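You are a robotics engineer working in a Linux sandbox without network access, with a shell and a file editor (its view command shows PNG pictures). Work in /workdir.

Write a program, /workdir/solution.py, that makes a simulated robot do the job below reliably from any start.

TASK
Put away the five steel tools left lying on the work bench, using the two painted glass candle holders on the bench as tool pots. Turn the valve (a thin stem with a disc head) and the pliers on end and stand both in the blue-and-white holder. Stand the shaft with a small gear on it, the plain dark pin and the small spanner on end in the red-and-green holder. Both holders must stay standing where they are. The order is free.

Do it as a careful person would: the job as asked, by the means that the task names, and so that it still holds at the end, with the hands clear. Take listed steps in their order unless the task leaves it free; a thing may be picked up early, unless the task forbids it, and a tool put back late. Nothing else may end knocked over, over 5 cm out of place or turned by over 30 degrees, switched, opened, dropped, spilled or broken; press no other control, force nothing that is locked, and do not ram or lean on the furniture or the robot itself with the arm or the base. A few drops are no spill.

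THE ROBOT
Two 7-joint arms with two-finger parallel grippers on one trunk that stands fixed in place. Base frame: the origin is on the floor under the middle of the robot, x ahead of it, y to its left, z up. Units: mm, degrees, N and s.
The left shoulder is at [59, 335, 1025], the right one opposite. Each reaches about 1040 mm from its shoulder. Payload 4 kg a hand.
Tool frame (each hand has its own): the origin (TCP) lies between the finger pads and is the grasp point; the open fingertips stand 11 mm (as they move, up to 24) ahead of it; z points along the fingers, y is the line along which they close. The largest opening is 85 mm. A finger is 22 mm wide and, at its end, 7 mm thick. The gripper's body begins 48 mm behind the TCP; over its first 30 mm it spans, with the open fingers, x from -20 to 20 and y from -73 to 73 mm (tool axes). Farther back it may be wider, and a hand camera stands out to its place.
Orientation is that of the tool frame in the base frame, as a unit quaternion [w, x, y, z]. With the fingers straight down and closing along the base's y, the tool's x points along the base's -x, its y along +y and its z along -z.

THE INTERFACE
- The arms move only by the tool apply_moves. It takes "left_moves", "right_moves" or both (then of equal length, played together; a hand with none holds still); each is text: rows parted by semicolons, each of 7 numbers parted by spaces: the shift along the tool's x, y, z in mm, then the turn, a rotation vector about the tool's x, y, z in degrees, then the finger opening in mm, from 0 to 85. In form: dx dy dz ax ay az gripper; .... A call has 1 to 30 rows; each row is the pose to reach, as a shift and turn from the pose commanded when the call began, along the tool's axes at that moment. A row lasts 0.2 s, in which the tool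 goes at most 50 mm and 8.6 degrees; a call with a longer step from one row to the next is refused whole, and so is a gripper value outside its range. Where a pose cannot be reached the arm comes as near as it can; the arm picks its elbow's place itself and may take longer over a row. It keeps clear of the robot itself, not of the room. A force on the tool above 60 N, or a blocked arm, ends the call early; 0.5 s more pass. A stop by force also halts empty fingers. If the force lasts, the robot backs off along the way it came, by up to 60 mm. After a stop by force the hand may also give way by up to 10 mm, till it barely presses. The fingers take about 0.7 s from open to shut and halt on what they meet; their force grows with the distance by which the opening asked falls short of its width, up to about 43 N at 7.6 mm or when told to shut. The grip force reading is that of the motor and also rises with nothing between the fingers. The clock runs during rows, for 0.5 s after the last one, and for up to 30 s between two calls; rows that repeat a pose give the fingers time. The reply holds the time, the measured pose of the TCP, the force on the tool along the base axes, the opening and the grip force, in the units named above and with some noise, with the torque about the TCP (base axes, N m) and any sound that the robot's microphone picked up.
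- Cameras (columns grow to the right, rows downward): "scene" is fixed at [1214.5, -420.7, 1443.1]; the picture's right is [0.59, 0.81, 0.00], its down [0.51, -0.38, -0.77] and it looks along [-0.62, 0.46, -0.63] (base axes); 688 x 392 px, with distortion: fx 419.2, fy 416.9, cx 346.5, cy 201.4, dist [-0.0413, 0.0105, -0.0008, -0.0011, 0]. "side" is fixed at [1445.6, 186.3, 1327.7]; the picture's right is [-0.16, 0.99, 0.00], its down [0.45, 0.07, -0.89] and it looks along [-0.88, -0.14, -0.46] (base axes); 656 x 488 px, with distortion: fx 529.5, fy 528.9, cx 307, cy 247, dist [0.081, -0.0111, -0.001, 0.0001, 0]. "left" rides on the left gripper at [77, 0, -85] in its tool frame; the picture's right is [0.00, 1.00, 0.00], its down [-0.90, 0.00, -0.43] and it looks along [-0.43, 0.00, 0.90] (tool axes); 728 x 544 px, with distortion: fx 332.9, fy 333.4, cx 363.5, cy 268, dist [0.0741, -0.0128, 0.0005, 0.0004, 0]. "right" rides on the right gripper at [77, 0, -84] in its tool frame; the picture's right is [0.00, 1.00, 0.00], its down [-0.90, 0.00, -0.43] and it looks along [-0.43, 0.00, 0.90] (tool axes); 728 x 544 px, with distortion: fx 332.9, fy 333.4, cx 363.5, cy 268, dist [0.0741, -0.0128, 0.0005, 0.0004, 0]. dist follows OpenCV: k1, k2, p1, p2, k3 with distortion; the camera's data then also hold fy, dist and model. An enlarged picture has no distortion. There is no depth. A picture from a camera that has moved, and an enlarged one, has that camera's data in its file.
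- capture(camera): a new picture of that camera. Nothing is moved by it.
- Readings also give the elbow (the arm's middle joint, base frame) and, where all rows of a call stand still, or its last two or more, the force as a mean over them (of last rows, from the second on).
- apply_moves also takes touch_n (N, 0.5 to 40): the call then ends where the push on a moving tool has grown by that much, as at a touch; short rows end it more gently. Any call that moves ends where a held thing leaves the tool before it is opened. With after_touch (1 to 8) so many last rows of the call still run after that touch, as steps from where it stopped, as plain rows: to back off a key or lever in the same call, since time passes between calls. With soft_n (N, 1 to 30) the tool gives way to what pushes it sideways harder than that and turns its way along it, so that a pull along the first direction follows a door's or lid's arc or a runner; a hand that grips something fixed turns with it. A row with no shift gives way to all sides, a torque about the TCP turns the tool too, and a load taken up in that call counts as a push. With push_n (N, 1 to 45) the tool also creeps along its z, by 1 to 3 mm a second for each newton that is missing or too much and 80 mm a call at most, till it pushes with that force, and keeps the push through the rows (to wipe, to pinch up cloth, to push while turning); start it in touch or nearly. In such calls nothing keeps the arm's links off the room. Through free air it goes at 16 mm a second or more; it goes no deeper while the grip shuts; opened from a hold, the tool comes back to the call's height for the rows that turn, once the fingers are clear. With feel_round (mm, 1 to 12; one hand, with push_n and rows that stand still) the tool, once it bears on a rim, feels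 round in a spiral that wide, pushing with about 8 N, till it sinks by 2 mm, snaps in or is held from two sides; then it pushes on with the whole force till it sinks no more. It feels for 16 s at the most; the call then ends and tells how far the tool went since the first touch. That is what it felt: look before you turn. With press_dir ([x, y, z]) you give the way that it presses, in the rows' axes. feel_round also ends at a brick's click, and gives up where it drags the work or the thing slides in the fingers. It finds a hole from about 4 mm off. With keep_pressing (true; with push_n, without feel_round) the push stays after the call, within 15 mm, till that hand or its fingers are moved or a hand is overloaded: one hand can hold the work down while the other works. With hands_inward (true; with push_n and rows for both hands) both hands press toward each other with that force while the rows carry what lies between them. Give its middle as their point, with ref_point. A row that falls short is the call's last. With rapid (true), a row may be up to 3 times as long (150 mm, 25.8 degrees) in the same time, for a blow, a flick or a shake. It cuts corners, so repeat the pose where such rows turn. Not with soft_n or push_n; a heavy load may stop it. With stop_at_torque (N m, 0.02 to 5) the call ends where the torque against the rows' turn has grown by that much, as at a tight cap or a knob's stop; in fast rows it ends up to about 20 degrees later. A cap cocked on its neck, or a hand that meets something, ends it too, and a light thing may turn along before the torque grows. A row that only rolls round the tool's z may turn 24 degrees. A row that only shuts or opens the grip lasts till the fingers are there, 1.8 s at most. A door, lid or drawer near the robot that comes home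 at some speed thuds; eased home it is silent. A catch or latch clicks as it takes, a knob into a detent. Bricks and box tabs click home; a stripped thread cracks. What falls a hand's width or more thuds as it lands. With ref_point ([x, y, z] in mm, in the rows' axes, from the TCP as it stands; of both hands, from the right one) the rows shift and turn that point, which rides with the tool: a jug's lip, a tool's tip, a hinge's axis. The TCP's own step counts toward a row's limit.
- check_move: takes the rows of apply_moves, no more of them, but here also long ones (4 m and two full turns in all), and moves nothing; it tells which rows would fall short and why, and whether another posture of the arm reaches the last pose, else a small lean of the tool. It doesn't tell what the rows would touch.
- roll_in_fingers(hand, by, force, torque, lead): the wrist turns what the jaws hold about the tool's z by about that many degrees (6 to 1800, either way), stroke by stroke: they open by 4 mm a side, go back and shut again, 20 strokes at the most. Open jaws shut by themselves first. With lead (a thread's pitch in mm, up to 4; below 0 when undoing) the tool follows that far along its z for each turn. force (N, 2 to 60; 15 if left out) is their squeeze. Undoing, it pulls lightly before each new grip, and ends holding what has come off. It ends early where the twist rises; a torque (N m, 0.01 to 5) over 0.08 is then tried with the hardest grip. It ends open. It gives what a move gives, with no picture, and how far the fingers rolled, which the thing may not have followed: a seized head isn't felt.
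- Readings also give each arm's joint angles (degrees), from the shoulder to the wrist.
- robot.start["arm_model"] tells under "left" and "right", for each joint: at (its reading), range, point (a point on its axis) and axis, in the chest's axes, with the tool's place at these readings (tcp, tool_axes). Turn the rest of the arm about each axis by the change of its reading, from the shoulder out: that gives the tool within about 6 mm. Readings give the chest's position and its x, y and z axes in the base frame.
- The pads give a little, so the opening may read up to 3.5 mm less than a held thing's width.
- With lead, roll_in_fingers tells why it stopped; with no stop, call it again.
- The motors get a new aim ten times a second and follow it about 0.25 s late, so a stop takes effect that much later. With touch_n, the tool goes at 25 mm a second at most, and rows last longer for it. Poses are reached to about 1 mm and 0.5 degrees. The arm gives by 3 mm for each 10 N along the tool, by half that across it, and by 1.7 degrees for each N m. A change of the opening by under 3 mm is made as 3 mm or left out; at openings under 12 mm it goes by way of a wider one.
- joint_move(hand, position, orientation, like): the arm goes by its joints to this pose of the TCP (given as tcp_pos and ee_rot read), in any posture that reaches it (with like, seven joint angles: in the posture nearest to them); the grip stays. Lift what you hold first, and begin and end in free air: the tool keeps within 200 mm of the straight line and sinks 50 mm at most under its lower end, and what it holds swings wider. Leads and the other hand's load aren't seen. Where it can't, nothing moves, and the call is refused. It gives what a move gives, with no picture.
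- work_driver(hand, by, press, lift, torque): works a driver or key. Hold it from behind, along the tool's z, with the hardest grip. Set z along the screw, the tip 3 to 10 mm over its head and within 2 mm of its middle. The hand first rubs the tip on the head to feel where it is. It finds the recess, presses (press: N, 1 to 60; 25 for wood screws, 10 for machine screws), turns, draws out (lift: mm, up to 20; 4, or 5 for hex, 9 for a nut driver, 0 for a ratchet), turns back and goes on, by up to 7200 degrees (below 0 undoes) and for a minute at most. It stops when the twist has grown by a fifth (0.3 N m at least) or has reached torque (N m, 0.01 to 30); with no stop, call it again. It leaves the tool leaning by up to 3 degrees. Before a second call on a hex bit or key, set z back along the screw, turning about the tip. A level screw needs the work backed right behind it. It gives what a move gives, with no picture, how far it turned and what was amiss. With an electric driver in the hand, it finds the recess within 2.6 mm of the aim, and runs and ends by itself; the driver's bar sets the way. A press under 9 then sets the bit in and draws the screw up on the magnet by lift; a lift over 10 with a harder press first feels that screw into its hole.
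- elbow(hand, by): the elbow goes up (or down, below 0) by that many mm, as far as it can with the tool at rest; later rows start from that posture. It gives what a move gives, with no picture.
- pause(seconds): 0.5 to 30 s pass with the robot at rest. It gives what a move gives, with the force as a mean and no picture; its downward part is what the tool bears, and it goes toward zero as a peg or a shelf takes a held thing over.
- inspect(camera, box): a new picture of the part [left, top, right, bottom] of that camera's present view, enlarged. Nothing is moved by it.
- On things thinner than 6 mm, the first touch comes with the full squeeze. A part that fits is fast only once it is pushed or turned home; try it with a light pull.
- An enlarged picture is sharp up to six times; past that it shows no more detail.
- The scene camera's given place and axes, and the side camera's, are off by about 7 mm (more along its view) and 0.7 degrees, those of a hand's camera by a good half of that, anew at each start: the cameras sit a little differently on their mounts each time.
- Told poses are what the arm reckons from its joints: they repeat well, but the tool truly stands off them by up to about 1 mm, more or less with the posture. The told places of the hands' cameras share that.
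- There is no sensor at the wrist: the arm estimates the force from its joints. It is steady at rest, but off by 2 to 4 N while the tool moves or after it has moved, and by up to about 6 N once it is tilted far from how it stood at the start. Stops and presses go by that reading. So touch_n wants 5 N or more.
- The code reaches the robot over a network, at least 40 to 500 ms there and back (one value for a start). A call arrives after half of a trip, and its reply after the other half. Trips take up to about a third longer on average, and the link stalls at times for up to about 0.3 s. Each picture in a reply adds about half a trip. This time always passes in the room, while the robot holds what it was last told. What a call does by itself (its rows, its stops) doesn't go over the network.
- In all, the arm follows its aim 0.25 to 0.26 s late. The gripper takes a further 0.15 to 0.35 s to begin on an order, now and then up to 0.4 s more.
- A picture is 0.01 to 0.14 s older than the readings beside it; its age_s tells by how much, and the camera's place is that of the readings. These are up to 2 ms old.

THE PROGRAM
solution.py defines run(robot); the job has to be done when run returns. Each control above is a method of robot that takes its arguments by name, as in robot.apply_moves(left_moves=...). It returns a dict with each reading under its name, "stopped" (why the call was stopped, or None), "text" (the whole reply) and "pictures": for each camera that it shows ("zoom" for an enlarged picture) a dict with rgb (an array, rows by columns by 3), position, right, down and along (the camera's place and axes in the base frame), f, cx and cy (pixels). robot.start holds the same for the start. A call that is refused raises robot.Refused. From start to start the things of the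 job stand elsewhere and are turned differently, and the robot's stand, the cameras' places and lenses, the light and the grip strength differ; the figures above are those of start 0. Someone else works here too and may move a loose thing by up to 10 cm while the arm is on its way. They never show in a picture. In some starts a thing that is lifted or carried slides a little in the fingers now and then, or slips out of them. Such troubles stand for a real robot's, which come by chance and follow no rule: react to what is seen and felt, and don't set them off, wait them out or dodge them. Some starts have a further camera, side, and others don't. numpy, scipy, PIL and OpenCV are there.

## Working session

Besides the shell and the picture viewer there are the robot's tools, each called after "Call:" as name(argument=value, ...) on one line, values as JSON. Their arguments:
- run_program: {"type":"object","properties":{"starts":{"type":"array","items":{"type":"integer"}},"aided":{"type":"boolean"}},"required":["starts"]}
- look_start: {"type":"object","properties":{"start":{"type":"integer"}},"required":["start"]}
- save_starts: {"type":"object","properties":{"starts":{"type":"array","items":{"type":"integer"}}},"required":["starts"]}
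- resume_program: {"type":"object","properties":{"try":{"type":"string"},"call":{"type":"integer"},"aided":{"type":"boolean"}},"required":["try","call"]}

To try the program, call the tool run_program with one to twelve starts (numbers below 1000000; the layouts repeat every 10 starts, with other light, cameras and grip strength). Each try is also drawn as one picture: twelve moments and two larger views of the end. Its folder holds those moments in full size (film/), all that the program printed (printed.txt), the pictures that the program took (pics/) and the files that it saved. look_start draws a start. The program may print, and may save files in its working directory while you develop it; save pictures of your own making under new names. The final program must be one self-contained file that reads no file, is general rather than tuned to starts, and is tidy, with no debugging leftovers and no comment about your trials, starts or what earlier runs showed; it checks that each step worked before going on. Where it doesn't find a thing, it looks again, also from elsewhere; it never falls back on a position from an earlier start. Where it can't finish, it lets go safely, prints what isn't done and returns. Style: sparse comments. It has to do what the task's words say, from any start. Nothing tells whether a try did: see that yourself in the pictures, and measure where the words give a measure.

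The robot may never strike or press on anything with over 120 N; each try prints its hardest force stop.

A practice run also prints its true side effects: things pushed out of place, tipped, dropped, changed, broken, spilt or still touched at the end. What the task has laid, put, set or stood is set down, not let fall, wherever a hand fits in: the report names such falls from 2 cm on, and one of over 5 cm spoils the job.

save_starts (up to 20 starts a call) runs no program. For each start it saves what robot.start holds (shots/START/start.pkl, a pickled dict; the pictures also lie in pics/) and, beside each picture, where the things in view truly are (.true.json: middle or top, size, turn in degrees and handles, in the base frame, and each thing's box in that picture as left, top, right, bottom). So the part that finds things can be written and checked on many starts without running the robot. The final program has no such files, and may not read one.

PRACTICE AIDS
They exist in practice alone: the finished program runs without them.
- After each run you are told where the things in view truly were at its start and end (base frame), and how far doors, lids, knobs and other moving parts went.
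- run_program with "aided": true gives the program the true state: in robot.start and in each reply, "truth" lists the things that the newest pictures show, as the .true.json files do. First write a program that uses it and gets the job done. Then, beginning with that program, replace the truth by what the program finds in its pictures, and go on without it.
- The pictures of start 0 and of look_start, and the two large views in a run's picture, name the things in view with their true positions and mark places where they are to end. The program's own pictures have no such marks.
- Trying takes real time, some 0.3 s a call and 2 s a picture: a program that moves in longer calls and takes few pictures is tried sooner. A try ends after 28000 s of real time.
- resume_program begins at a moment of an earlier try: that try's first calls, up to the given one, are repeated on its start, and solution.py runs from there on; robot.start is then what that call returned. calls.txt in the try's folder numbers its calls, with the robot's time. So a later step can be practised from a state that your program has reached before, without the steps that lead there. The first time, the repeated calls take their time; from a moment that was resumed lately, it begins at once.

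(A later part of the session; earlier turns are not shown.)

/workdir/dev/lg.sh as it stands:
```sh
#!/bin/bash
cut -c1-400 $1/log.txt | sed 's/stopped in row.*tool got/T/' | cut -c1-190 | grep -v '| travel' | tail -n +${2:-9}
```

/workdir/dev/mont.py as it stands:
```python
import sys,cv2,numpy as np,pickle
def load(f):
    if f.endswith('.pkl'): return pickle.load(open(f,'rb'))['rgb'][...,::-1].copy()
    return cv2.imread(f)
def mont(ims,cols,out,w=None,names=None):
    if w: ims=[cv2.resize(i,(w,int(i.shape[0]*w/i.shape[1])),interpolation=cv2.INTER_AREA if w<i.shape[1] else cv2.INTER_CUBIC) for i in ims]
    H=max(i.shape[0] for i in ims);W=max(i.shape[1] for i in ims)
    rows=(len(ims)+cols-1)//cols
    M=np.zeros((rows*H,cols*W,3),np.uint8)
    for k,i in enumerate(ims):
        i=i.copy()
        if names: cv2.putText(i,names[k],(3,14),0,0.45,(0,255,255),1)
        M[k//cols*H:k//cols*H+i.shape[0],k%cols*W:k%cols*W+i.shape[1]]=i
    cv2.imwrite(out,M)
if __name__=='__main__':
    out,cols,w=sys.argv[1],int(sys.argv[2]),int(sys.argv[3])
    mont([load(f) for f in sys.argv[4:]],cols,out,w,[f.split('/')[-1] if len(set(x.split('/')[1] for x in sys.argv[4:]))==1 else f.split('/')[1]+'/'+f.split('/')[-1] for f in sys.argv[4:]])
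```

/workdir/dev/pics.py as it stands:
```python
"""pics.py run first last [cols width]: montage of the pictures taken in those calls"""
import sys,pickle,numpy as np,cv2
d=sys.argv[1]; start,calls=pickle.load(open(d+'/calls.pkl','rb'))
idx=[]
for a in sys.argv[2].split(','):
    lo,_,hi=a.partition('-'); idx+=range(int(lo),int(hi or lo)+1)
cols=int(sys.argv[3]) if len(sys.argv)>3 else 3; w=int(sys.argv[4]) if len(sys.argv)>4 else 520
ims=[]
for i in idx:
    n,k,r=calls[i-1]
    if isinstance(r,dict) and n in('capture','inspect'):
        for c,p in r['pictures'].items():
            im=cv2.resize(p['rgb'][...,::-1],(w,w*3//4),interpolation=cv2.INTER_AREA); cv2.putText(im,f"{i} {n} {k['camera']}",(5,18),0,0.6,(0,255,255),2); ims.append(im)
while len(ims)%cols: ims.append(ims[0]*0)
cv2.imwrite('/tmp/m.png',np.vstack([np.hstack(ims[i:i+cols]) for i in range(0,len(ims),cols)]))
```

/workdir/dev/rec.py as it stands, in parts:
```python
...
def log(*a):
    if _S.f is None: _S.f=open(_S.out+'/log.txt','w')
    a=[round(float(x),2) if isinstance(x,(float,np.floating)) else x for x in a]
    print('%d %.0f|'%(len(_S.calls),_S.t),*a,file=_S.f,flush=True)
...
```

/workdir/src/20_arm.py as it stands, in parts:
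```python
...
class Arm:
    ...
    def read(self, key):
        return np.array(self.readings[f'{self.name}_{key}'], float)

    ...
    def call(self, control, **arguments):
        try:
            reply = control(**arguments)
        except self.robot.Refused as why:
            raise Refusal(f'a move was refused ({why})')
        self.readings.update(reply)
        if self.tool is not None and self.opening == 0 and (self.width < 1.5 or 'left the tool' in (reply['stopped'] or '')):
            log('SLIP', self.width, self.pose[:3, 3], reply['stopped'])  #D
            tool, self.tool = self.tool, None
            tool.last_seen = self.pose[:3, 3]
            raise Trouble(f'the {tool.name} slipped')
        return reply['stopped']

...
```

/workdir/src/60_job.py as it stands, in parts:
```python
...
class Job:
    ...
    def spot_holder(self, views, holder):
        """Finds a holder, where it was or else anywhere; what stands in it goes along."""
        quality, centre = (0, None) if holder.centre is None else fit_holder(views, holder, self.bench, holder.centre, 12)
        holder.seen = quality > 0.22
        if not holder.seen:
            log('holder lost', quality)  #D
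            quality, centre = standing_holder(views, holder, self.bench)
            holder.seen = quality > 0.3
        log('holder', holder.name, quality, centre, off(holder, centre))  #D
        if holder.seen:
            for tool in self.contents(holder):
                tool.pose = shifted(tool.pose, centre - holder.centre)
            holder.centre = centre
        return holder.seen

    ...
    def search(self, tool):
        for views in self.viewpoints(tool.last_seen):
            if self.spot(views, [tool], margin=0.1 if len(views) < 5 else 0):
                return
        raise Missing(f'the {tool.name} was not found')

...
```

Call:
run_program(starts=[0,1,2,5,6,8], aided=true)

```text
start 0: the program ran to its end; ended at 371 s after 202 calls; force stops 0; side effects: none; picture: runs/010_start0/film.png
truly, at the start (base frame, mm): engine valve middle [822.0, 153.0, 810.0], turned 32.0 degrees; candle holder top [706.0, 33.0, 806.0], turned 123.0 degrees; pinion shaft middle [714.0, 300.0, 812.0], turned -90.0 degrees; candle holder top [834.0, -175.0, 806.0], turned -142.0 degrees; steel drift pin middle [783.0, -300.0, 805.0], turned -90.0 degrees; old spanner middle [721.0, -200.0, 802.0], turned -90.0 degrees; pair of pliers middle [752.0, 423.0, 804.0], turned -90.0 degrees; painted candle holder middle [706.0, 33.0, 837.0], turned -175.0 degrees; pliers handle middle [738.0, 415.0, 805.0], turned to -0.0 degrees (shut 0.0, open 28.0)
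truly, at the end (base frame, mm): engine valve middle [692.0, 35.0, 860.0], turned -175.0 degrees; candle holder top [706.0, 33.0, 806.0], turned 123.0 degrees; pinion shaft middle [814.0, -175.0, 862.0], turned 79.0 degrees; candle holder top [834.0, -176.0, 806.0], turned -141.0 degrees; steel drift pin middle [857.0, -186.0, 853.0], turned 62.0 degrees; old spanner middle [851.0, -156.0, 855.0], turned 137.0 degrees; pair of pliers middle [728.0, 23.0, 870.0], turned 82.0 degrees
truly, parts that move: pliers handle turns from 0 (shut) to 28 (open) degrees: -0 at the start, -0 to 4.3 on the way, 4.3 at the end; brown fob key ring turns from -120 (shut) to 120 (open) degrees: -0.1 at the start, -0.1 to -0.1 on the way, -0.1 at the end; brown fob rivet slides from 0 (shut) to 3 (open) mm: 0 at the start, 0 to 0 on the way, 0 at the end; tag drawer slides from 0 (shut) to 320 (open) mm: 0 at the start, 0 to 0 on the way, 0 at the end; burnisher switch turns from 0 (shut) to 60 (open) degrees: 0 at the start, 0 to 0 on the way, 0 at the end; burnishing wheel turns from 0 (shut) to 360 (open) degrees: -0 at the start, -0 to -0 on the way, -0 at the end; press lever turns from 0 (shut) to 63 (open) degrees: -0 at the start, -0 to -0 on the way, -0 at the end; strap drawer slides from 0 (shut) to 320 (open) mm: 0 at the start, 0 to 0 on the way, 0 at the end
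solution.py:1271: RuntimeWarning: invalid value encountered in arccos
  log('place', round(p.cost, 1), 'lean', np.degrees(np.arccos(up[2])).round(), 'dir', bearing(up).round(), p.foot - holder.centre, off_line)  #D
solution.py:1425: RuntimeWarning: invalid value encountered in arcsin
  return 'err%s tilt %s/%.0f'%(T[:3,3]-c[0]['centre'],c[0].get('tilt'),np.degrees(np.arcsin(abs(T[2,0]))))

start 1: the program ran to its end; ended at 400 s after 211 calls; force stops 0; side effects: none; picture: runs/010_start1/film.png
truly, at the start (base frame, mm): engine valve middle [822.0, 104.0, 810.0], turned 32.0 degrees; candle holder top [773.0, -92.0, 806.0], turned -179.0 degrees; pinion shaft middle [714.0, 250.0, 812.0], turned -90.0 degrees; candle holder top [846.0, -234.0, 806.0], turned -128.0 degrees; steel drift pin middle [783.0, -350.0, 805.0], turned -90.0 degrees; old spanner middle [721.0, -250.0, 802.0], turned -90.0 degrees; pair of pliers middle [752.0, 374.0, 804.0], turned -90.0 degrees; painted candle holder middle [773.0, -92.0, 837.0], turned -117.0 degrees
truly, at the end (base frame, mm): engine valve middle [760.0, -88.0, 860.0], turned 179.0 degrees; candle holder top [773.0, -92.0, 806.0], turned -179.0 degrees; pinion shaft middle [826.0, -232.0, 862.0], turned -40.0 degrees; candle holder top [846.0, -234.0, 806.0], turned -128.0 degrees; steel drift pin middle [869.0, -244.0, 852.0], turned 61.0 degrees; old spanner middle [866.0, -217.0, 855.0], turned 133.0 degrees; pair of pliers middle [797.0, -108.0, 878.0], turned 68.0 degrees
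truly, parts that move: pliers handle turns from 0 (shut) to 28 (open) degrees: -0 at the start, -0 to 2.8 on the way, 2.8 at the end; tag drawer slides from 0 (shut) to 320 (open) mm: 0 at the start, 0 to 0 on the way, 0 at the end; press lever turns from 0 (shut) to 63 (open) degrees: -0 at the start, -0 to -0 on the way, -0 at the end; burnisher switch turns from 0 (shut) to 60 (open) degrees: 0 at the start, 0 to 0 on the way, 0 at the end; brown fob key ring turns from -120 (shut) to 120 (open) degrees: -0.1 at the start, -0.1 to -0.1 on the way, -0.1 at the end; strap drawer slides from 0 (shut) to 320 (open) mm: 0 at the start, 0 to 0 on the way, 0 at the end; tool drawer slides from 0 (shut) to 320 (open) mm: 0 at the start, 0 to 0 on the way, 0 at the end; brown fob rivet slides from 0 (shut) to 3 (open) mm: 0 at the start, 0 to 0 on the way, 0 at the end
solution.py:1271: RuntimeWarning: invalid value encountered in arccos
  log('place', round(p.cost, 1), 'lean', np.degrees(np.arccos(up[2])).round(), 'dir', bearing(up).round(), p.foot - holder.centre, off_line)  #D
solution.py:1425: RuntimeWarning: invalid value encountered in arcsin
  return 'err%s tilt %s/%.0f'%(T[:3,3]-c[0]['centre'],c[0].get('tilt'),np.degrees(np.arcsin(abs(T[2,0]))))

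start 2: the program ran to its end; ended at 637 s after 298 calls; force stops 0; side effects: none; picture: runs/010_start2/film.png
truly, at the start (base frame, mm): engine valve middle [722.0, 104.0, 810.0], turned 32.0 degrees; candle holder top [633.0, -45.0, 806.0], turned -123.0 degrees; pinion shaft middle [614.0, 250.0, 812.0], turned -90.0 degrees; candle holder top [733.0, -266.0, 806.0], turned -125.0 degrees; steel drift pin middle [683.0, -350.0, 805.0], turned -90.0 degrees; old spanner middle [621.0, -250.0, 802.0], turned -90.0 degrees; pair of pliers middle [652.0, 373.0, 804.0], turned -90.0 degrees; pliers handle middle [638.0, 365.0, 805.0], turned to -0.0 degrees (shut 0.0, open 28.0); painted candle holder middle [633.0, -45.0, 837.0], turned -60.0 degrees; painted candle holder middle [733.0, -266.0, 837.0], turned -55.0 degrees; care card middle [835.0, 128.0, 801.0], turned -90.0 degrees; brown fob key ring middle [850.0, 32.0, 803.0], turned to -0.1 degrees (shut -120.0, open 120.0); brown fob rivet middle [850.0, 5.0, 810.0], slid to 0.0 (shut 0.0, open 3.0)
truly, at the end (base frame, mm): engine valve middle [620.0, -42.0, 860.0], turned -178.0 degrees; candle holder top [633.0, -45.0, 806.0], turned -123.0 degrees; pinion shaft middle [712.0, -268.0, 862.0], turned 94.0 degrees; candle holder top [732.0, -267.0, 806.0], turned -126.0 degrees; steel drift pin middle [740.0, -272.0, 844.0], turned 41.0 degrees; old spanner middle [729.0, -264.0, 844.0], turned 156.0 degrees; pair of pliers middle [653.0, -56.0, 870.0], turned 75.0 degrees; painted candle holder middle [732.0, -267.0, 837.0], turned -56.0 degrees
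truly, parts that move: pliers handle turns from 0 (shut) to 28 (open) degrees: -0 at the start, -0 to 3.6 on the way, 3.6 at the end; brown fob key ring turns from -120 (shut) to 120 (open) degrees: -0.1 at the start, -0.1 to -0.1 on the way, -0.1 at the end; brown fob rivet slides from 0 (shut) to 3 (open) mm: 0 at the start, 0 to 0 on the way, 0 at the end; press lever turns from 0 (shut) to 63 (open) degrees: -0 at the start, -0 to -0 on the way, -0 at the end; burnishing wheel turns from 0 (shut) to 360 (open) degrees: -0 at the start, -0 to -0 on the way, -0 at the end; burnisher switch turns from 0 (shut) to 60 (open) degrees: 0 at the start, 0 to 0 on the way, 0 at the end; press ram slides from 0 (shut) to 30 (open) mm: 0 at the start, 0 to 0 on the way, 0 at the end; teal fob key ring turns from -120 (shut) to 120 (open) degrees: -0.1 at the start, -0.1 to -0.1 on the way, -0.1 at the end
solution.py:1271: RuntimeWarning: invalid value encountered in arccos
  log('place', round(p.cost, 1), 'lean', np.degrees(np.arccos(up[2])).round(), 'dir', bearing(up).round(), p.foot - holder.centre, off_line)  #D
solution.py:1425: RuntimeWarning: invalid value encountered in arcsin
  return 'err%s tilt %s/%.0f'%(T[:3,3]-c[0]['centre'],c[0].get('tilt'),np.degrees(np.arcsin(abs(T[2,0]))))
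The gear shaft is not in its holder: the fingers did not come down on the bench.

start 5: the program ran to its end; ended at 386 s after 202 calls; force stops 0; side effects: none; picture: runs/010_start5/film.png
truly, at the start (base frame, mm): engine valve middle [772.0, 54.0, 810.0], turned 32.0 degrees; candle holder top [622.0, -62.0, 806.0], turned -175.0 degrees; pinion shaft middle [664.0, 200.0, 812.0], turned -90.0 degrees; candle holder top [764.0, -126.0, 806.0], turned 98.0 degrees; steel drift pin middle [733.0, -400.0, 805.0], turned -90.0 degrees; old spanner middle [671.0, -300.0, 802.0], turned -90.0 degrees; pair of pliers middle [702.0, 323.0, 804.0], turned -90.0 degrees; painted candle holder middle [622.0, -62.0, 837.0], turned -113.0 degrees; painted candle holder middle [764.0, -126.0, 837.0], turned 167.0 degrees; pliers handle middle [688.0, 315.0, 805.0], turned to -0.0 degrees (shut 0.0, open 28.0)
truly, at the end (base frame, mm): engine valve middle [608.0, -59.0, 860.0], turned -176.0 degrees; candle holder top [622.0, -62.0, 806.0], turned -175.0 degrees; pinion shaft middle [744.0, -128.0, 862.0], turned 93.0 degrees; candle holder top [764.0, -126.0, 806.0], turned 98.0 degrees; steel drift pin middle [784.0, -141.0, 853.0], turned 57.0 degrees; old spanner middle [784.0, -108.0, 855.0], turned 133.0 degrees; pair of pliers middle [642.0, -75.0, 870.0], turned 73.0 degrees; pliers handle middle [653.0, -67.0, 882.0], turned to 4.9 degrees (shut 0.0, open 28.0)
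truly, parts that move: pliers handle turns from 0 (shut) to 28 (open) degrees: -0 at the start, -0 to 4.9 on the way, 4.9 at the end; tag drawer slides from 0 (shut) to 320 (open) mm: 0 at the start, 0 to 0 on the way, 0 at the end; press lever turns from 0 (shut) to 63 (open) degrees: -0 at the start, -0 to -0 on the way, -0 at the end; burnishing wheel turns from 0 (shut) to 360 (open) degrees: -0 at the start, -0 to -0 on the way, -0 at the end; brown fob key ring turns from -120 (shut) to 120 (open) degrees: -0.1 at the start, -0.1 to -0.1 on the way, -0.1 at the end; brown fob rivet slides from 0 (shut) to 3 (open) mm: 0 at the start, 0 to 0 on the way, 0 at the end; teal fob key ring turns from -120 (shut) to 120 (open) degrees: -0.1 at the start, -0.1 to -0.1 on the way, -0.1 at the end; strap drawer slides from 0 (shut) to 320 (open) mm: 0 at the start, 0 to 0 on the way, 0 at the end
solution.py:1271: RuntimeWarning: invalid value encountered in arccos
  log('place', round(p.cost, 1), 'lean', np.degrees(np.arccos(up[2])).round(), 'dir', bearing(up).round(), p.foot - holder.centre, off_line)  #D
solution.py:1425: RuntimeWarning: invalid value encountered in arcsin
  return 'err%s tilt %s/%.0f'%(T[:3,3]-c[0]['centre'],c[0].get('tilt'),np.degrees(np.arcsin(abs(T[2,0]))))

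start 6: the program ran to its end; ended at 401 s after 203 calls; force stops 0; side effects: none; picture: runs/010_start6/film.png
truly, at the start (base frame, mm): engine valve middle [772.0, 104.0, 810.0], turned 32.0 degrees; candle holder top [676.0, 6.0, 806.0], turned -136.0 degrees; pinion shaft middle [664.0, 250.0, 812.0], turned -90.0 degrees; candle holder top [770.0, -137.0, 806.0], turned 39.0 degrees; steel drift pin middle [733.0, -350.0, 805.0], turned -90.0 degrees; old spanner middle [671.0, -250.0, 802.0], turned -90.0 degrees; pair of pliers middle [702.0, 373.0, 804.0], turned -90.0 degrees; painted candle holder middle [770.0, -137.0, 837.0], turned 108.0 degrees; painted candle holder middle [676.0, 6.0, 837.0], turned -74.0 degrees
truly, at the end (base frame, mm): engine valve middle [663.0, 10.0, 860.0], turned 175.0 degrees; candle holder top [676.0, 6.0, 806.0], turned -136.0 degrees; pinion shaft middle [749.0, -137.0, 862.0], turned 98.0 degrees; candle holder top [770.0, -137.0, 806.0], turned 39.0 degrees; steel drift pin middle [791.0, -152.0, 853.0], turned 58.0 degrees; old spanner middle [790.0, -119.0, 855.0], turned 134.0 degrees; pair of pliers middle [697.0, -6.0, 870.0], turned 75.0 degrees
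truly, parts that move: pliers handle turns from 0 (shut) to 28 (open) degrees: -0 at the start, -0 to 3.8 on the way, 3.8 at the end; tag drawer slides from 0 (shut) to 320 (open) mm: 0 at the start, 0 to 0 on the way, 0 at the end; brown fob key ring turns from -120 (shut) to 120 (open) degrees: -0.1 at the start, -0.1 to -0.1 on the way, -0.1 at the end; press lever turns from 0 (shut) to 63 (open) degrees: -0 at the start, -0 to -0 on the way, -0 at the end; burnishing wheel turns from 0 (shut) to 360 (open) degrees: -0 at the start, -0 to -0 on the way, -0 at the end; burnisher switch turns from 0 (shut) to 60 (open) degrees: 0 at the start, 0 to 0 on the way, 0 at the end; brown fob rivet slides from 0 (shut) to 3 (open) mm: 0 at the start, 0 to 0 on the way, 0 at the end; teal fob key ring turns from -120 (shut) to 120 (open) degrees: -0.1 at the start, -0.1 to -0.1 on the way, -0.1 at the end
solution.py:1271: RuntimeWarning: invalid value encountered in arccos
  log('place', round(p.cost, 1), 'lean', np.degrees(np.arccos(up[2])).round(), 'dir', bearing(up).round(), p.foot - holder.centre, off_line)  #D
solution.py:1425: RuntimeWarning: invalid value encountered in arcsin
  return 'err%s tilt %s/%.0f'%(T[:3,3]-c[0]['centre'],c[0].get('tilt'),np.degrees(np.arcsin(abs(T[2,0]))))

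start 8: the program ran to its end; ended at 783 s after 360 calls; force stops 0; side effects: none; picture: runs/010_start8/film.png
truly, at the start (base frame, mm): engine valve middle [772.0, 104.0, 810.0], turned 32.0 degrees; candle holder top [687.0, -41.0, 806.0], turned -112.0 degrees; pinion shaft middle [664.0, 250.0, 812.0], turned -90.0 degrees; candle holder top [793.0, -247.0, 806.0], turned 108.0 degrees; steel drift pin middle [733.0, -350.0, 805.0], turned -90.0 degrees; old spanner middle [671.0, -250.0, 802.0], turned -90.0 degrees; pair of pliers middle [702.0, 373.0, 804.0], turned -90.0 degrees; painted candle holder middle [687.0, -41.0, 837.0], turned -49.0 degrees
truly, at the end (base frame, mm): engine valve middle [674.0, -39.0, 860.0], turned -170.0 degrees; candle holder top [687.0, -41.0, 806.0], turned -112.0 degrees; pinion shaft middle [787.0, -246.0, 850.0], turned 92.0 degrees; candle holder top [793.0, -247.0, 806.0], turned 108.0 degrees; steel drift pin middle [814.0, -263.0, 853.0], turned 53.0 degrees; old spanner middle [813.0, -227.0, 855.0], turned 137.0 degrees; pair of pliers middle [708.0, -49.0, 870.0], turned 83.0 degrees; painted candle holder middle [793.0, -247.0, 837.0], turned 178.0 degrees
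truly, parts that move: pliers handle turns from 0 (shut) to 28 (open) degrees: -0 at the start, -0 to 2.8 on the way, 2.8 at the end; tag drawer slides from 0 (shut) to 320 (open) mm: 0 at the start, 0 to 0 on the way, 0 at the end; brown fob key ring turns from -120 (shut) to 120 (open) degrees: -0.1 at the start, -0.1 to -0.1 on the way, -0.1 at the end; press lever turns from 0 (shut) to 63 (open) degrees: -0 at the start, -0 to -0 on the way, -0 at the end; burnishing wheel turns from 0 (shut) to 360 (open) degrees: -0 at the start, -0 to -0 on the way, -0 at the end; burnisher switch turns from 0 (shut) to 60 (open) degrees: 0 at the start, 0 to 0 on the way, 0 at the end; brown fob rivet slides from 0 (shut) to 3 (open) mm: 0 at the start, 0 to 0 on the way, 0 at the end; teal fob key ring turns from -120 (shut) to 120 (open) degrees: -0.1 at the start, -0.1 to -0.1 on the way, -0.1 at the end
solution.py:1271: RuntimeWarning: invalid value encountered in arccos
  log('place', round(p.cost, 1), 'lean', np.degrees(np.arccos(up[2])).round(), 'dir', bearing(up).round(), p.foot - holder.centre, off_line)  #D
solution.py:1425: RuntimeWarning: invalid value encountered in arcsin
  return 'err%s tilt %s/%.0f'%(T[:3,3]-c[0]['centre'],c[0].get('tilt'),np.degrees(np.arcsin(abs(T[2,0]))))
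The gear shaft is not in its holder: the gear shaft was not found.
```

```bash
cd /workdir; cat > dev/sm.py <<'EOF'
"""compact summary of runs: sm.py 010 [starts]"""
import sys,glob,re
for d in sorted(glob.glob('/workdir/runs/%s_start*'%sys.argv[1]),key=lambda d:int(d.split('start')[1])):
    if len(sys.argv)>2 and d.split('start')[1] not in sys.argv[2:]: continue
    L=open(d+'/log.txt').read().split('\n'); out=[]; tilts={}
    for l in L:
        c=l.split(' ')[0]
        if '| PLAN' in l: out.append('\n  %s %s'%(c,' '.join(l.split('PLAN ')[1].split(' (')[0].split()[-2:])[:9]))
        elif '| RELAY' in l: out.append('\n  %s RELAY'%c)
        elif '| in hand' in l:
            m=re.findall(r'err\[([^\]]*)\]',l); e=[max(abs(float(x)) for x in v.split()) for v in m]
            out.append('q%s(%s)'%(l.split('in hand ')[1].split()[0][1:],'>'.join('%.0f'%x for x in e)))
        elif '| floor' in l: out.append('f'+l.split('floor ')[1].split()[0])
        elif '| stood' in l:
            out.append('S%s %s'%(l.split('stood ')[1].split()[0][1:],'/'.join(re.findall(r"tilt (\d+)/\d+'",l))))
        elif 'TROUBLE' in l: out.append('[%s %s]'%(c,l.split('TROUBLE ')[1][:46]))
        elif 'SLIP' in l: out.append('SLIP'+re.search(r'\[[^\]]*\]',l).group(0).replace('. ',' '))
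        elif 'NO POST' in l or 'holder lost' in l or 'laid' in l or 'Traceback' in l or 'Error' in l: out.append('{%s}'%l[:60])
        elif 'STOP' in l and 'left the tool' not in l: out.append('{%s}'%l[:90])
        elif 'END' in l: out.append('| '+l)
    print(d.split('/')[-1],' '.join(out))
EOF
python3 dev/sm.py 010
```

```text
010_start0 {18 38| holder lost 0} {18 38| holder lost 0} 
  18 spanner r q.93(1>1) q.93(1>1) f-0.2 S.97 8 
  54 pin right q.95(2>1) q.99(1>2) f0.7 S.97 8/8 
  90 shaft lef q.98(1>1) q.98(2>0) f-0.1 S.93 8/8/9 
  126 valve lef q.97(1>1) q.98(0>1) f1.5 S.98  
  160 pliers le q.86(4>10) q.93(10>3) q.94(4>4) f-1.1 S.96 36 | 202 371| END real 394 cpu 36
010_start1 {18 50| holder lost 0} {18 50| holder lost 0} 
  18 spanner r q.93(0>0) q.87(1>1) f0.4 S.96 8 
  54 pin right q.97(1>1) q.98(1>2) f0.3 S.99 8/11 
  91 shaft lef [102 the gear shaft is not where it was] 
  104 shaft lef q.0(3>1) q.97(2>2) f-0.7 S.98 8/11/8 
  138 valve lef q.97(1>3) q.97(3>3) f-2.5 S.0  
  172 pliers le q.96(5>4) q.84(4>4) f-0.3 S.93 24 | 211 400| END real 442 cpu 37
010_start2 {18 41| holder lost 0} {18 41| holder lost 0} 
  18 spanner r q.95(1>1) q.94(1>1) f-0.5 S.98 9 
  53 pin right q.0(1>2) q.99(1>1) f0.2 S.74 9/8 
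  93 shaft rig {101 223| NO POST} q.0(2>2) q.0(1>1) f2.5 S.0 42/39/7 [134 the gear shaft is not seen in its holder] [178 the gear shaft was not found] 
  178 valve lef q.98(0>2) q.99(1>2) f-1.1 S.0  
  214 pliers le q.89(4>4) q.87(3>3) f-0.2 S.92 36 
  256 shaft lef [262 the gear shaft is not where it was] 
  265 shaft lef [269 the gear shaft is not where it was] 
  272 RELAY [275 the gear shaft is not where it was] 
  278 shaft lef [282 the gear shaft is not where it was] 
  283 shaft lef [290 the fingers did not come down on the bench] | 298 637| END real 623 cpu 76
010_start5 {18 39| holder lost 0} {18 39| holder lost 0} 
  18 spanner r q.93(1>1) q.96(1>1) f0.5 S.93 8 
  56 pin right q.96(1>2) q.0(2>3) f1.9 S.99 8/9 
  93 shaft lef q.97(2>0) q.97(0>1) f-0.7 S.93 8/9/9 
  129 valve lef q.96(1>1) q.97(1>1) f-0.0 S.99  
  162 pliers le q.97(3>3) q.86(3>3) f0.0 S.96 36 | 202 386| END real 420 cpu 36
010_start6 {18 39| holder lost 0} {18 39| holder lost 0} 
  18 spanner r q.89(0>1) q.94(1>1) f0.6 S.95 8 
  55 pin right q.97(1>1) q.0(1>1) f0.3 S.99 8/9 
  92 shaft lef q.98(2>0) q.97(1>1) f-0.3 S.93 8/9/10 
  128 valve lef q.98(1>1) q.98(1>1) f-0.3 S.0  
  164 pliers le q.95(4>3) q.87(3>3) f-0.9 S.93 36 | 203 400| END real 415 cpu 35
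010_start8 {18 39| holder lost 0} {18 39| holder lost 0} 
  18 spanner r q.93(2>6) q.9(6>6) f-2.4 S.94 6 
  54 pin right q.96(0>2) q.97(2>2) f0.9 S.0 6/8 
  91 shaft rig {98 204| NO POST} q.0(2>2) q.0(2>2) f1.6 S.0 6/8/42 [128 the gear shaft is not seen in its holder] 
  160 RELAY [164 the gear shaft is not where it was] [204 the gear shaft was not found] 
  204 valve lef q.98(2>1) q.98(2>1) f0.7 S.0  
  238 pliers le q.89(4>3) q.85(2>2) f-0.6 S.91 37 
  288 shaft rig [296 the gear shaft is not where it was] 
  313 RELAY [316 the gear shaft is not where it was] [359 the gear shaft was not found] | 360 783| END real 756 cpu 111
```

```bash
cd /workdir && python3 dev/pics.py runs/010_start0 184-199 3 540; dev/lg.sh runs/010_start0 | tail -22
```

```text
167 320| touch 800.03 T [ 0.4 -0.7  0.5]
169 320| spot pliers 0.65 [754.3 419.3 804.3] -0.4 err[ 2.3 -3.7  0.3] tilt 89/0
171 323| grip 19.7 19.4 43.4 [ 0.4 -0.4  0. ] [ 0.2 -0.1  0.3]
178 334| holder blue 0.56 [706.   32.8 800.3] err[ 0.  -0.2]
178 334| held [ 7.6  2.7 -4.4] 0.86 0.5
178 334| in hand 0.86 err[-4.4  3.7 -2.1] tilt 1/85 err[  0.9   3.2 -10. ] tilt 1/90
178 334| place 0.6 lean 4.0 dir -5.0 [17.9 -1.6  6.2] 40.0
181 337| holder blue 0.61 [706.   32.8 800.3] err[ 0.  -0.2]
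181 337| held [-9.8 -0.6  0.1] 0.93 0.89
181 337| in hand 0.93 err[  0.4   3.3 -10.3] tilt 5/86 err[ 0.5  3.4 -0.4] tilt 5/86
181 337| place 0.4 lean 4.0 dir -5.0 [17.9 -1.6  6.2] 9.53
184 339| holder blue 0.55 [705.8  32.7 800.3] err[-0.2 -0.3]
184 339| held [ 0.3  0.2 -0.2] 0.94 0.87
184 339| in hand 0.94 err[ 0.   3.8 -0.8] tilt 5/85 err[ 0.3  3.8 -1.1] tilt 5/85
184 339| place 0.4 lean 4.0 dir -5.0 [17.9 -1.6  6.2] 0.87
188 348| floor -1.1 [ 1.3 -0.7  1.4] 19.7
190 348| holder blue 0.55 [705.4  33.2 800.3] err[-0.6  0.2]
190 348| down err[0.8 3.6 0.2] tilt 5/86
196 355| holder blue 0.55 [705.8  32.7 800.3] err[-0.2 -0.3]
196 355| standing [(array([-10.3,  12.6,   7.8]), np.float64(0.45), np.float64(0.74)), (array([-25.9,  26.3,   1.2]), np.float64(0.93), np.float64(0.74)), (array([-2.4, 31.6,  3.4]), np.floa
196 355| stood 0.96 err[ 0.5  6.3 -0.5] tilt 36/54 [('valve', 'err[ 7.7 -1.9  0.3] tilt 180/nan'), ('pliers', 'err[ 2.2  7.1 14.2] tilt 36/86')]
202 371| END real 394 cpu 36
```

View /tmp/m.png

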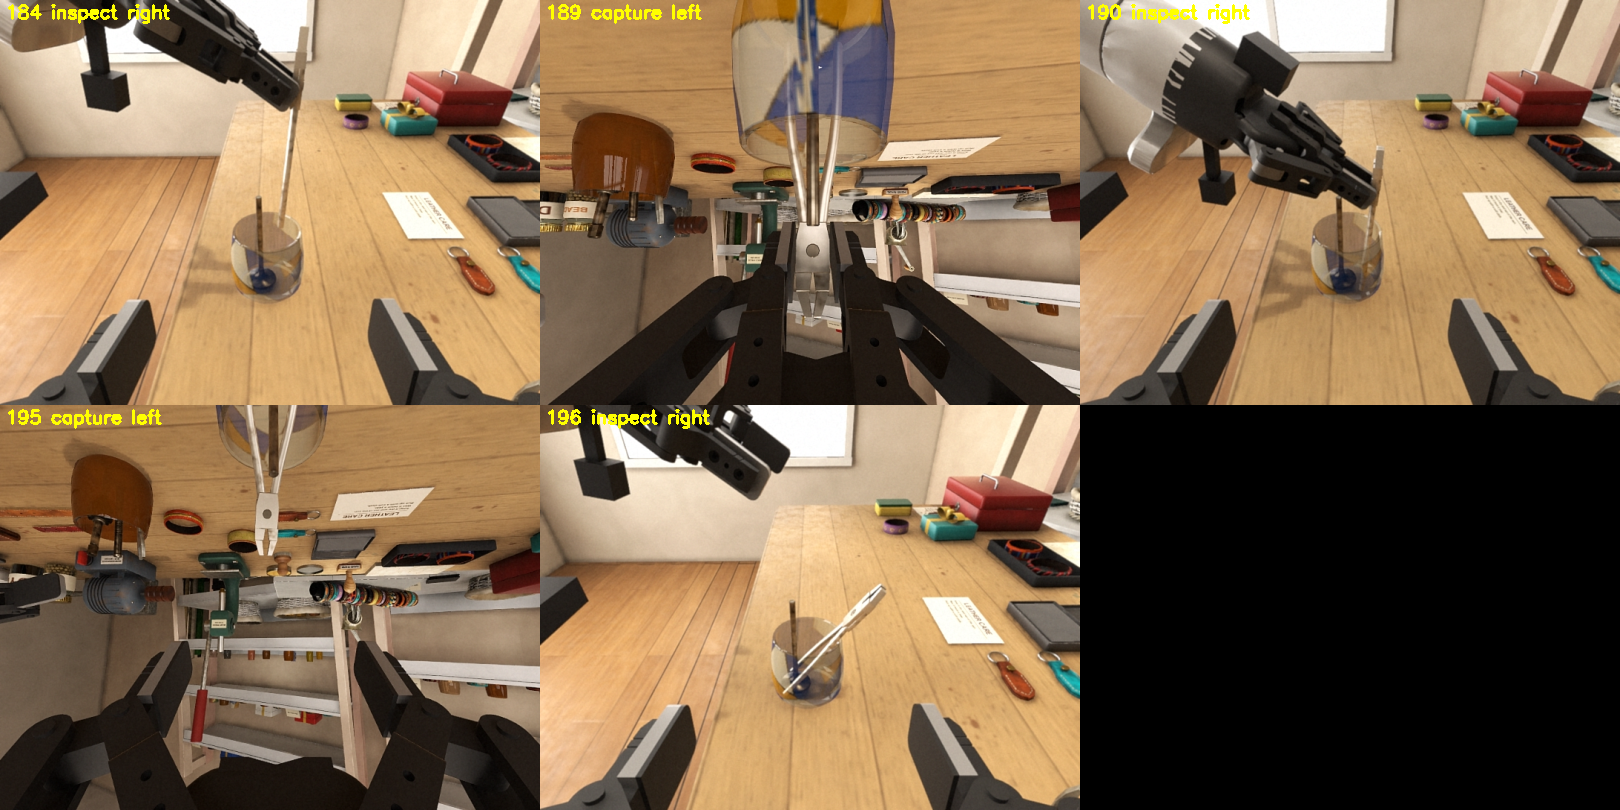

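```bash
cd /workdir && dev/lg.sh runs/010_start8 | grep -E '^(3[0-9]|4[0-9]|9[0-9]|1[0-2][0-9]) ' | cut -c1-150; ls runs/010_start8/d*.jpg | head -12; python3 dev/mont.py /tmp/m.png 1 1456 $(ls runs/010_start8/d*.jpg | sed -n '1p;2p;7p')
```

```text
30 85| spot spanner 0.77 [ 670.7 -249.3  801.9] 0.0 err[-0.3  0.7 -0.1] tilt 90/0
32 88| grip 24.1 23.6 39.1 [ 0.   2.3 -0.1] [-0.5 -0.1  0.4]
39 98| holder red 0.57 [ 793.3 -247.7  799.9] err[ 0.3 -0.7]
39 98| held [7.  0.5 0.5] 0.93 0.75
39 98| in hand 0.93 err[ 0.6 -1.1  1.5] tilt 6/84 err[ 0.2 -1.6 -5.5] tilt 6/83
39 98| place 0.1 lean 7.0 dir 45.0 [14.1 14.1  6.2] 27.13
42 101| holder red 0.48 [ 794.7 -247.   799.9] err[ 1.7 -0. ]
42 101| held [-0.  -0.5 -0.5] 0.9 0.78
42 101| in hand 0.9 err[ 0.1 -1.  -5.7] tilt 6/83 err[-0.1 -1.2 -5.6] tilt 6/84
42 101| place 0.1 lean 7.0 dir 45.0 [14.1 14.1  6.2] 1.89
46 110| floor -2.4 [ 1.9  3.5 -0.6] 24.1
48 110| holder red 0.63 [ 794.  -247.6  799.9] err[ 1.  -0.6]
48 110| down err[-0.3 -1.  -3.2] tilt 6/83
91 185| holder red 0.68 [ 792.  -246.6  799.9] err[-1.   0.4]
91 185| standing [(array([-6. , -1.3,  5.5]), np.float64(0.99), np.float64(0.75)), (array([-3.9,  1.1,  4.7]), np.float64(1.0), np.float64(0.73)), (ar
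91 185| stood 1.0 err[-1.4 -0.5 -0.5] tilt 8/82 [('spanner', 'err[-2.3 -0.1 -0.2] tilt 6/83'), ('pin', 'err[-3.7  3.4 -0.4] tilt 8/83')]
91 185| PLAN gear shaft right (1, -40, 9, 35, 1, 0, 0) 0.2 0.6
98 204| NO POST
99 204| spot gear shaft 0.75 [662.1 250.9 811.4] 0.0 err[-1.9  0.9 -0.6] tilt 90/0
102 216| touch 800.39 T [-0.3  1.5  1.9]
104 216| spot gear shaft 0.55 [661.6 250.9 811.4] -0.3 err[-2.4  0.9 -0.6] tilt 90/0
106 219| grip 9.2 9 40.5 [0.5 3.1 0. ] [ 0.8 -0.1 -0. ]
113 230| holder red 0.59 [ 793.3 -247.8  799.9] err[ 0.3 -0.8]
113 230| held [0. 0. 0.] 0.0 0.0
113 230| held [  0.   0. -60.] 0.0 0.0
113 230| held [  0.   0. -40.] 0.0 0.0
113 230| held [  0.   0. -20.] 0.0 0.0
113 230| held [0. 0. 0.] 0.0 0.0
113 230| held [ 0.  0. 20.] 0.0 0.0
113 230| held [ 0.  0. 40.] 0.0 0.0
113 230| held [ 0.  0. 60.] 0.0 0.0
113 230| in hand 0.0 err[ 0.  -0.6  1.7] tilt 6/84 err[ 0.  -0.6  1.7] tilt 6/84
113 230| place 0.1 lean 6.0 dir -175.0 [-12.   -1.    6.4] 40.94
116 234| holder red 0.49 [ 794.  -247.9  799.9] err[ 1.  -0.9]
116 234| held [0. 0. 0.] 0.0 0.0
116 234| held [  0.   0. -60.] 0.0 0.0
116 234| held [  0.   0. -40.] 0.0 0.0
116 234| held [  0.   0. -20.] 0.0 0.0
116 234| held [0. 0. 0.] 0.0 0.0
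116 234| held [ 0.  0. 20.] 0.0 0.0
116 234| held [ 0.  0. 40.] 0.0 0.0
116 234| held [ 0.  0. 60.] 0.0 0.0
116 234| in hand 0.0 err[-0.5 -0.5  1.7] tilt 6/84 err[-0.5 -0.5  1.7] tilt 6/84
116 234| place 0.1 lean 6.0 dir -175.0 [-12.   -1.    6.4] 1.06
120 244| floor 1.6 [0.1 2.9 0.9] 9.2
122 244| holder red 0.7 [ 796.1 -248.3  799.9] err[ 3.1 -1.3]
122 244| down err[-0.8 -0.5  0.5] tilt 6/84
128 251| holder red 0.67 [ 793.4 -248.   799.9] err[ 0.4 -1. ]
128 251| standing [(array([0., 2., 2.]), np.float64(0.0), np.float64(0.0)), (array([ 0., 16.,  2.]), np.float64(0.0), np.float64(0.0)), (array([ 0., 3
128 251| stood 0.0 err[-15.1  -3.2  12.3] tilt 42/82 [('spanner', 'err[-0.9 -2.4 -0.2] tilt 6/83'), ('pin', 'err[-2.3  2.1 -0.4] tilt 8/83'), ('gear s
128 251| TROUBLE the gear shaft is not seen in its holder
runs/010_start8/d039.jpg
runs/010_start8/d042.jpg
runs/010_start8/d054.jpg
runs/010_start8/d076.jpg
runs/010_start8/d079.jpg
runs/010_start8/d091.jpg
runs/010_start8/d113.jpg
runs/010_start8/d116.jpg
runs/010_start8/d128.jpg
runs/010_start8/d223.jpg
runs/010_start8/d226.jpg
runs/010_start8/d238.jpg
```

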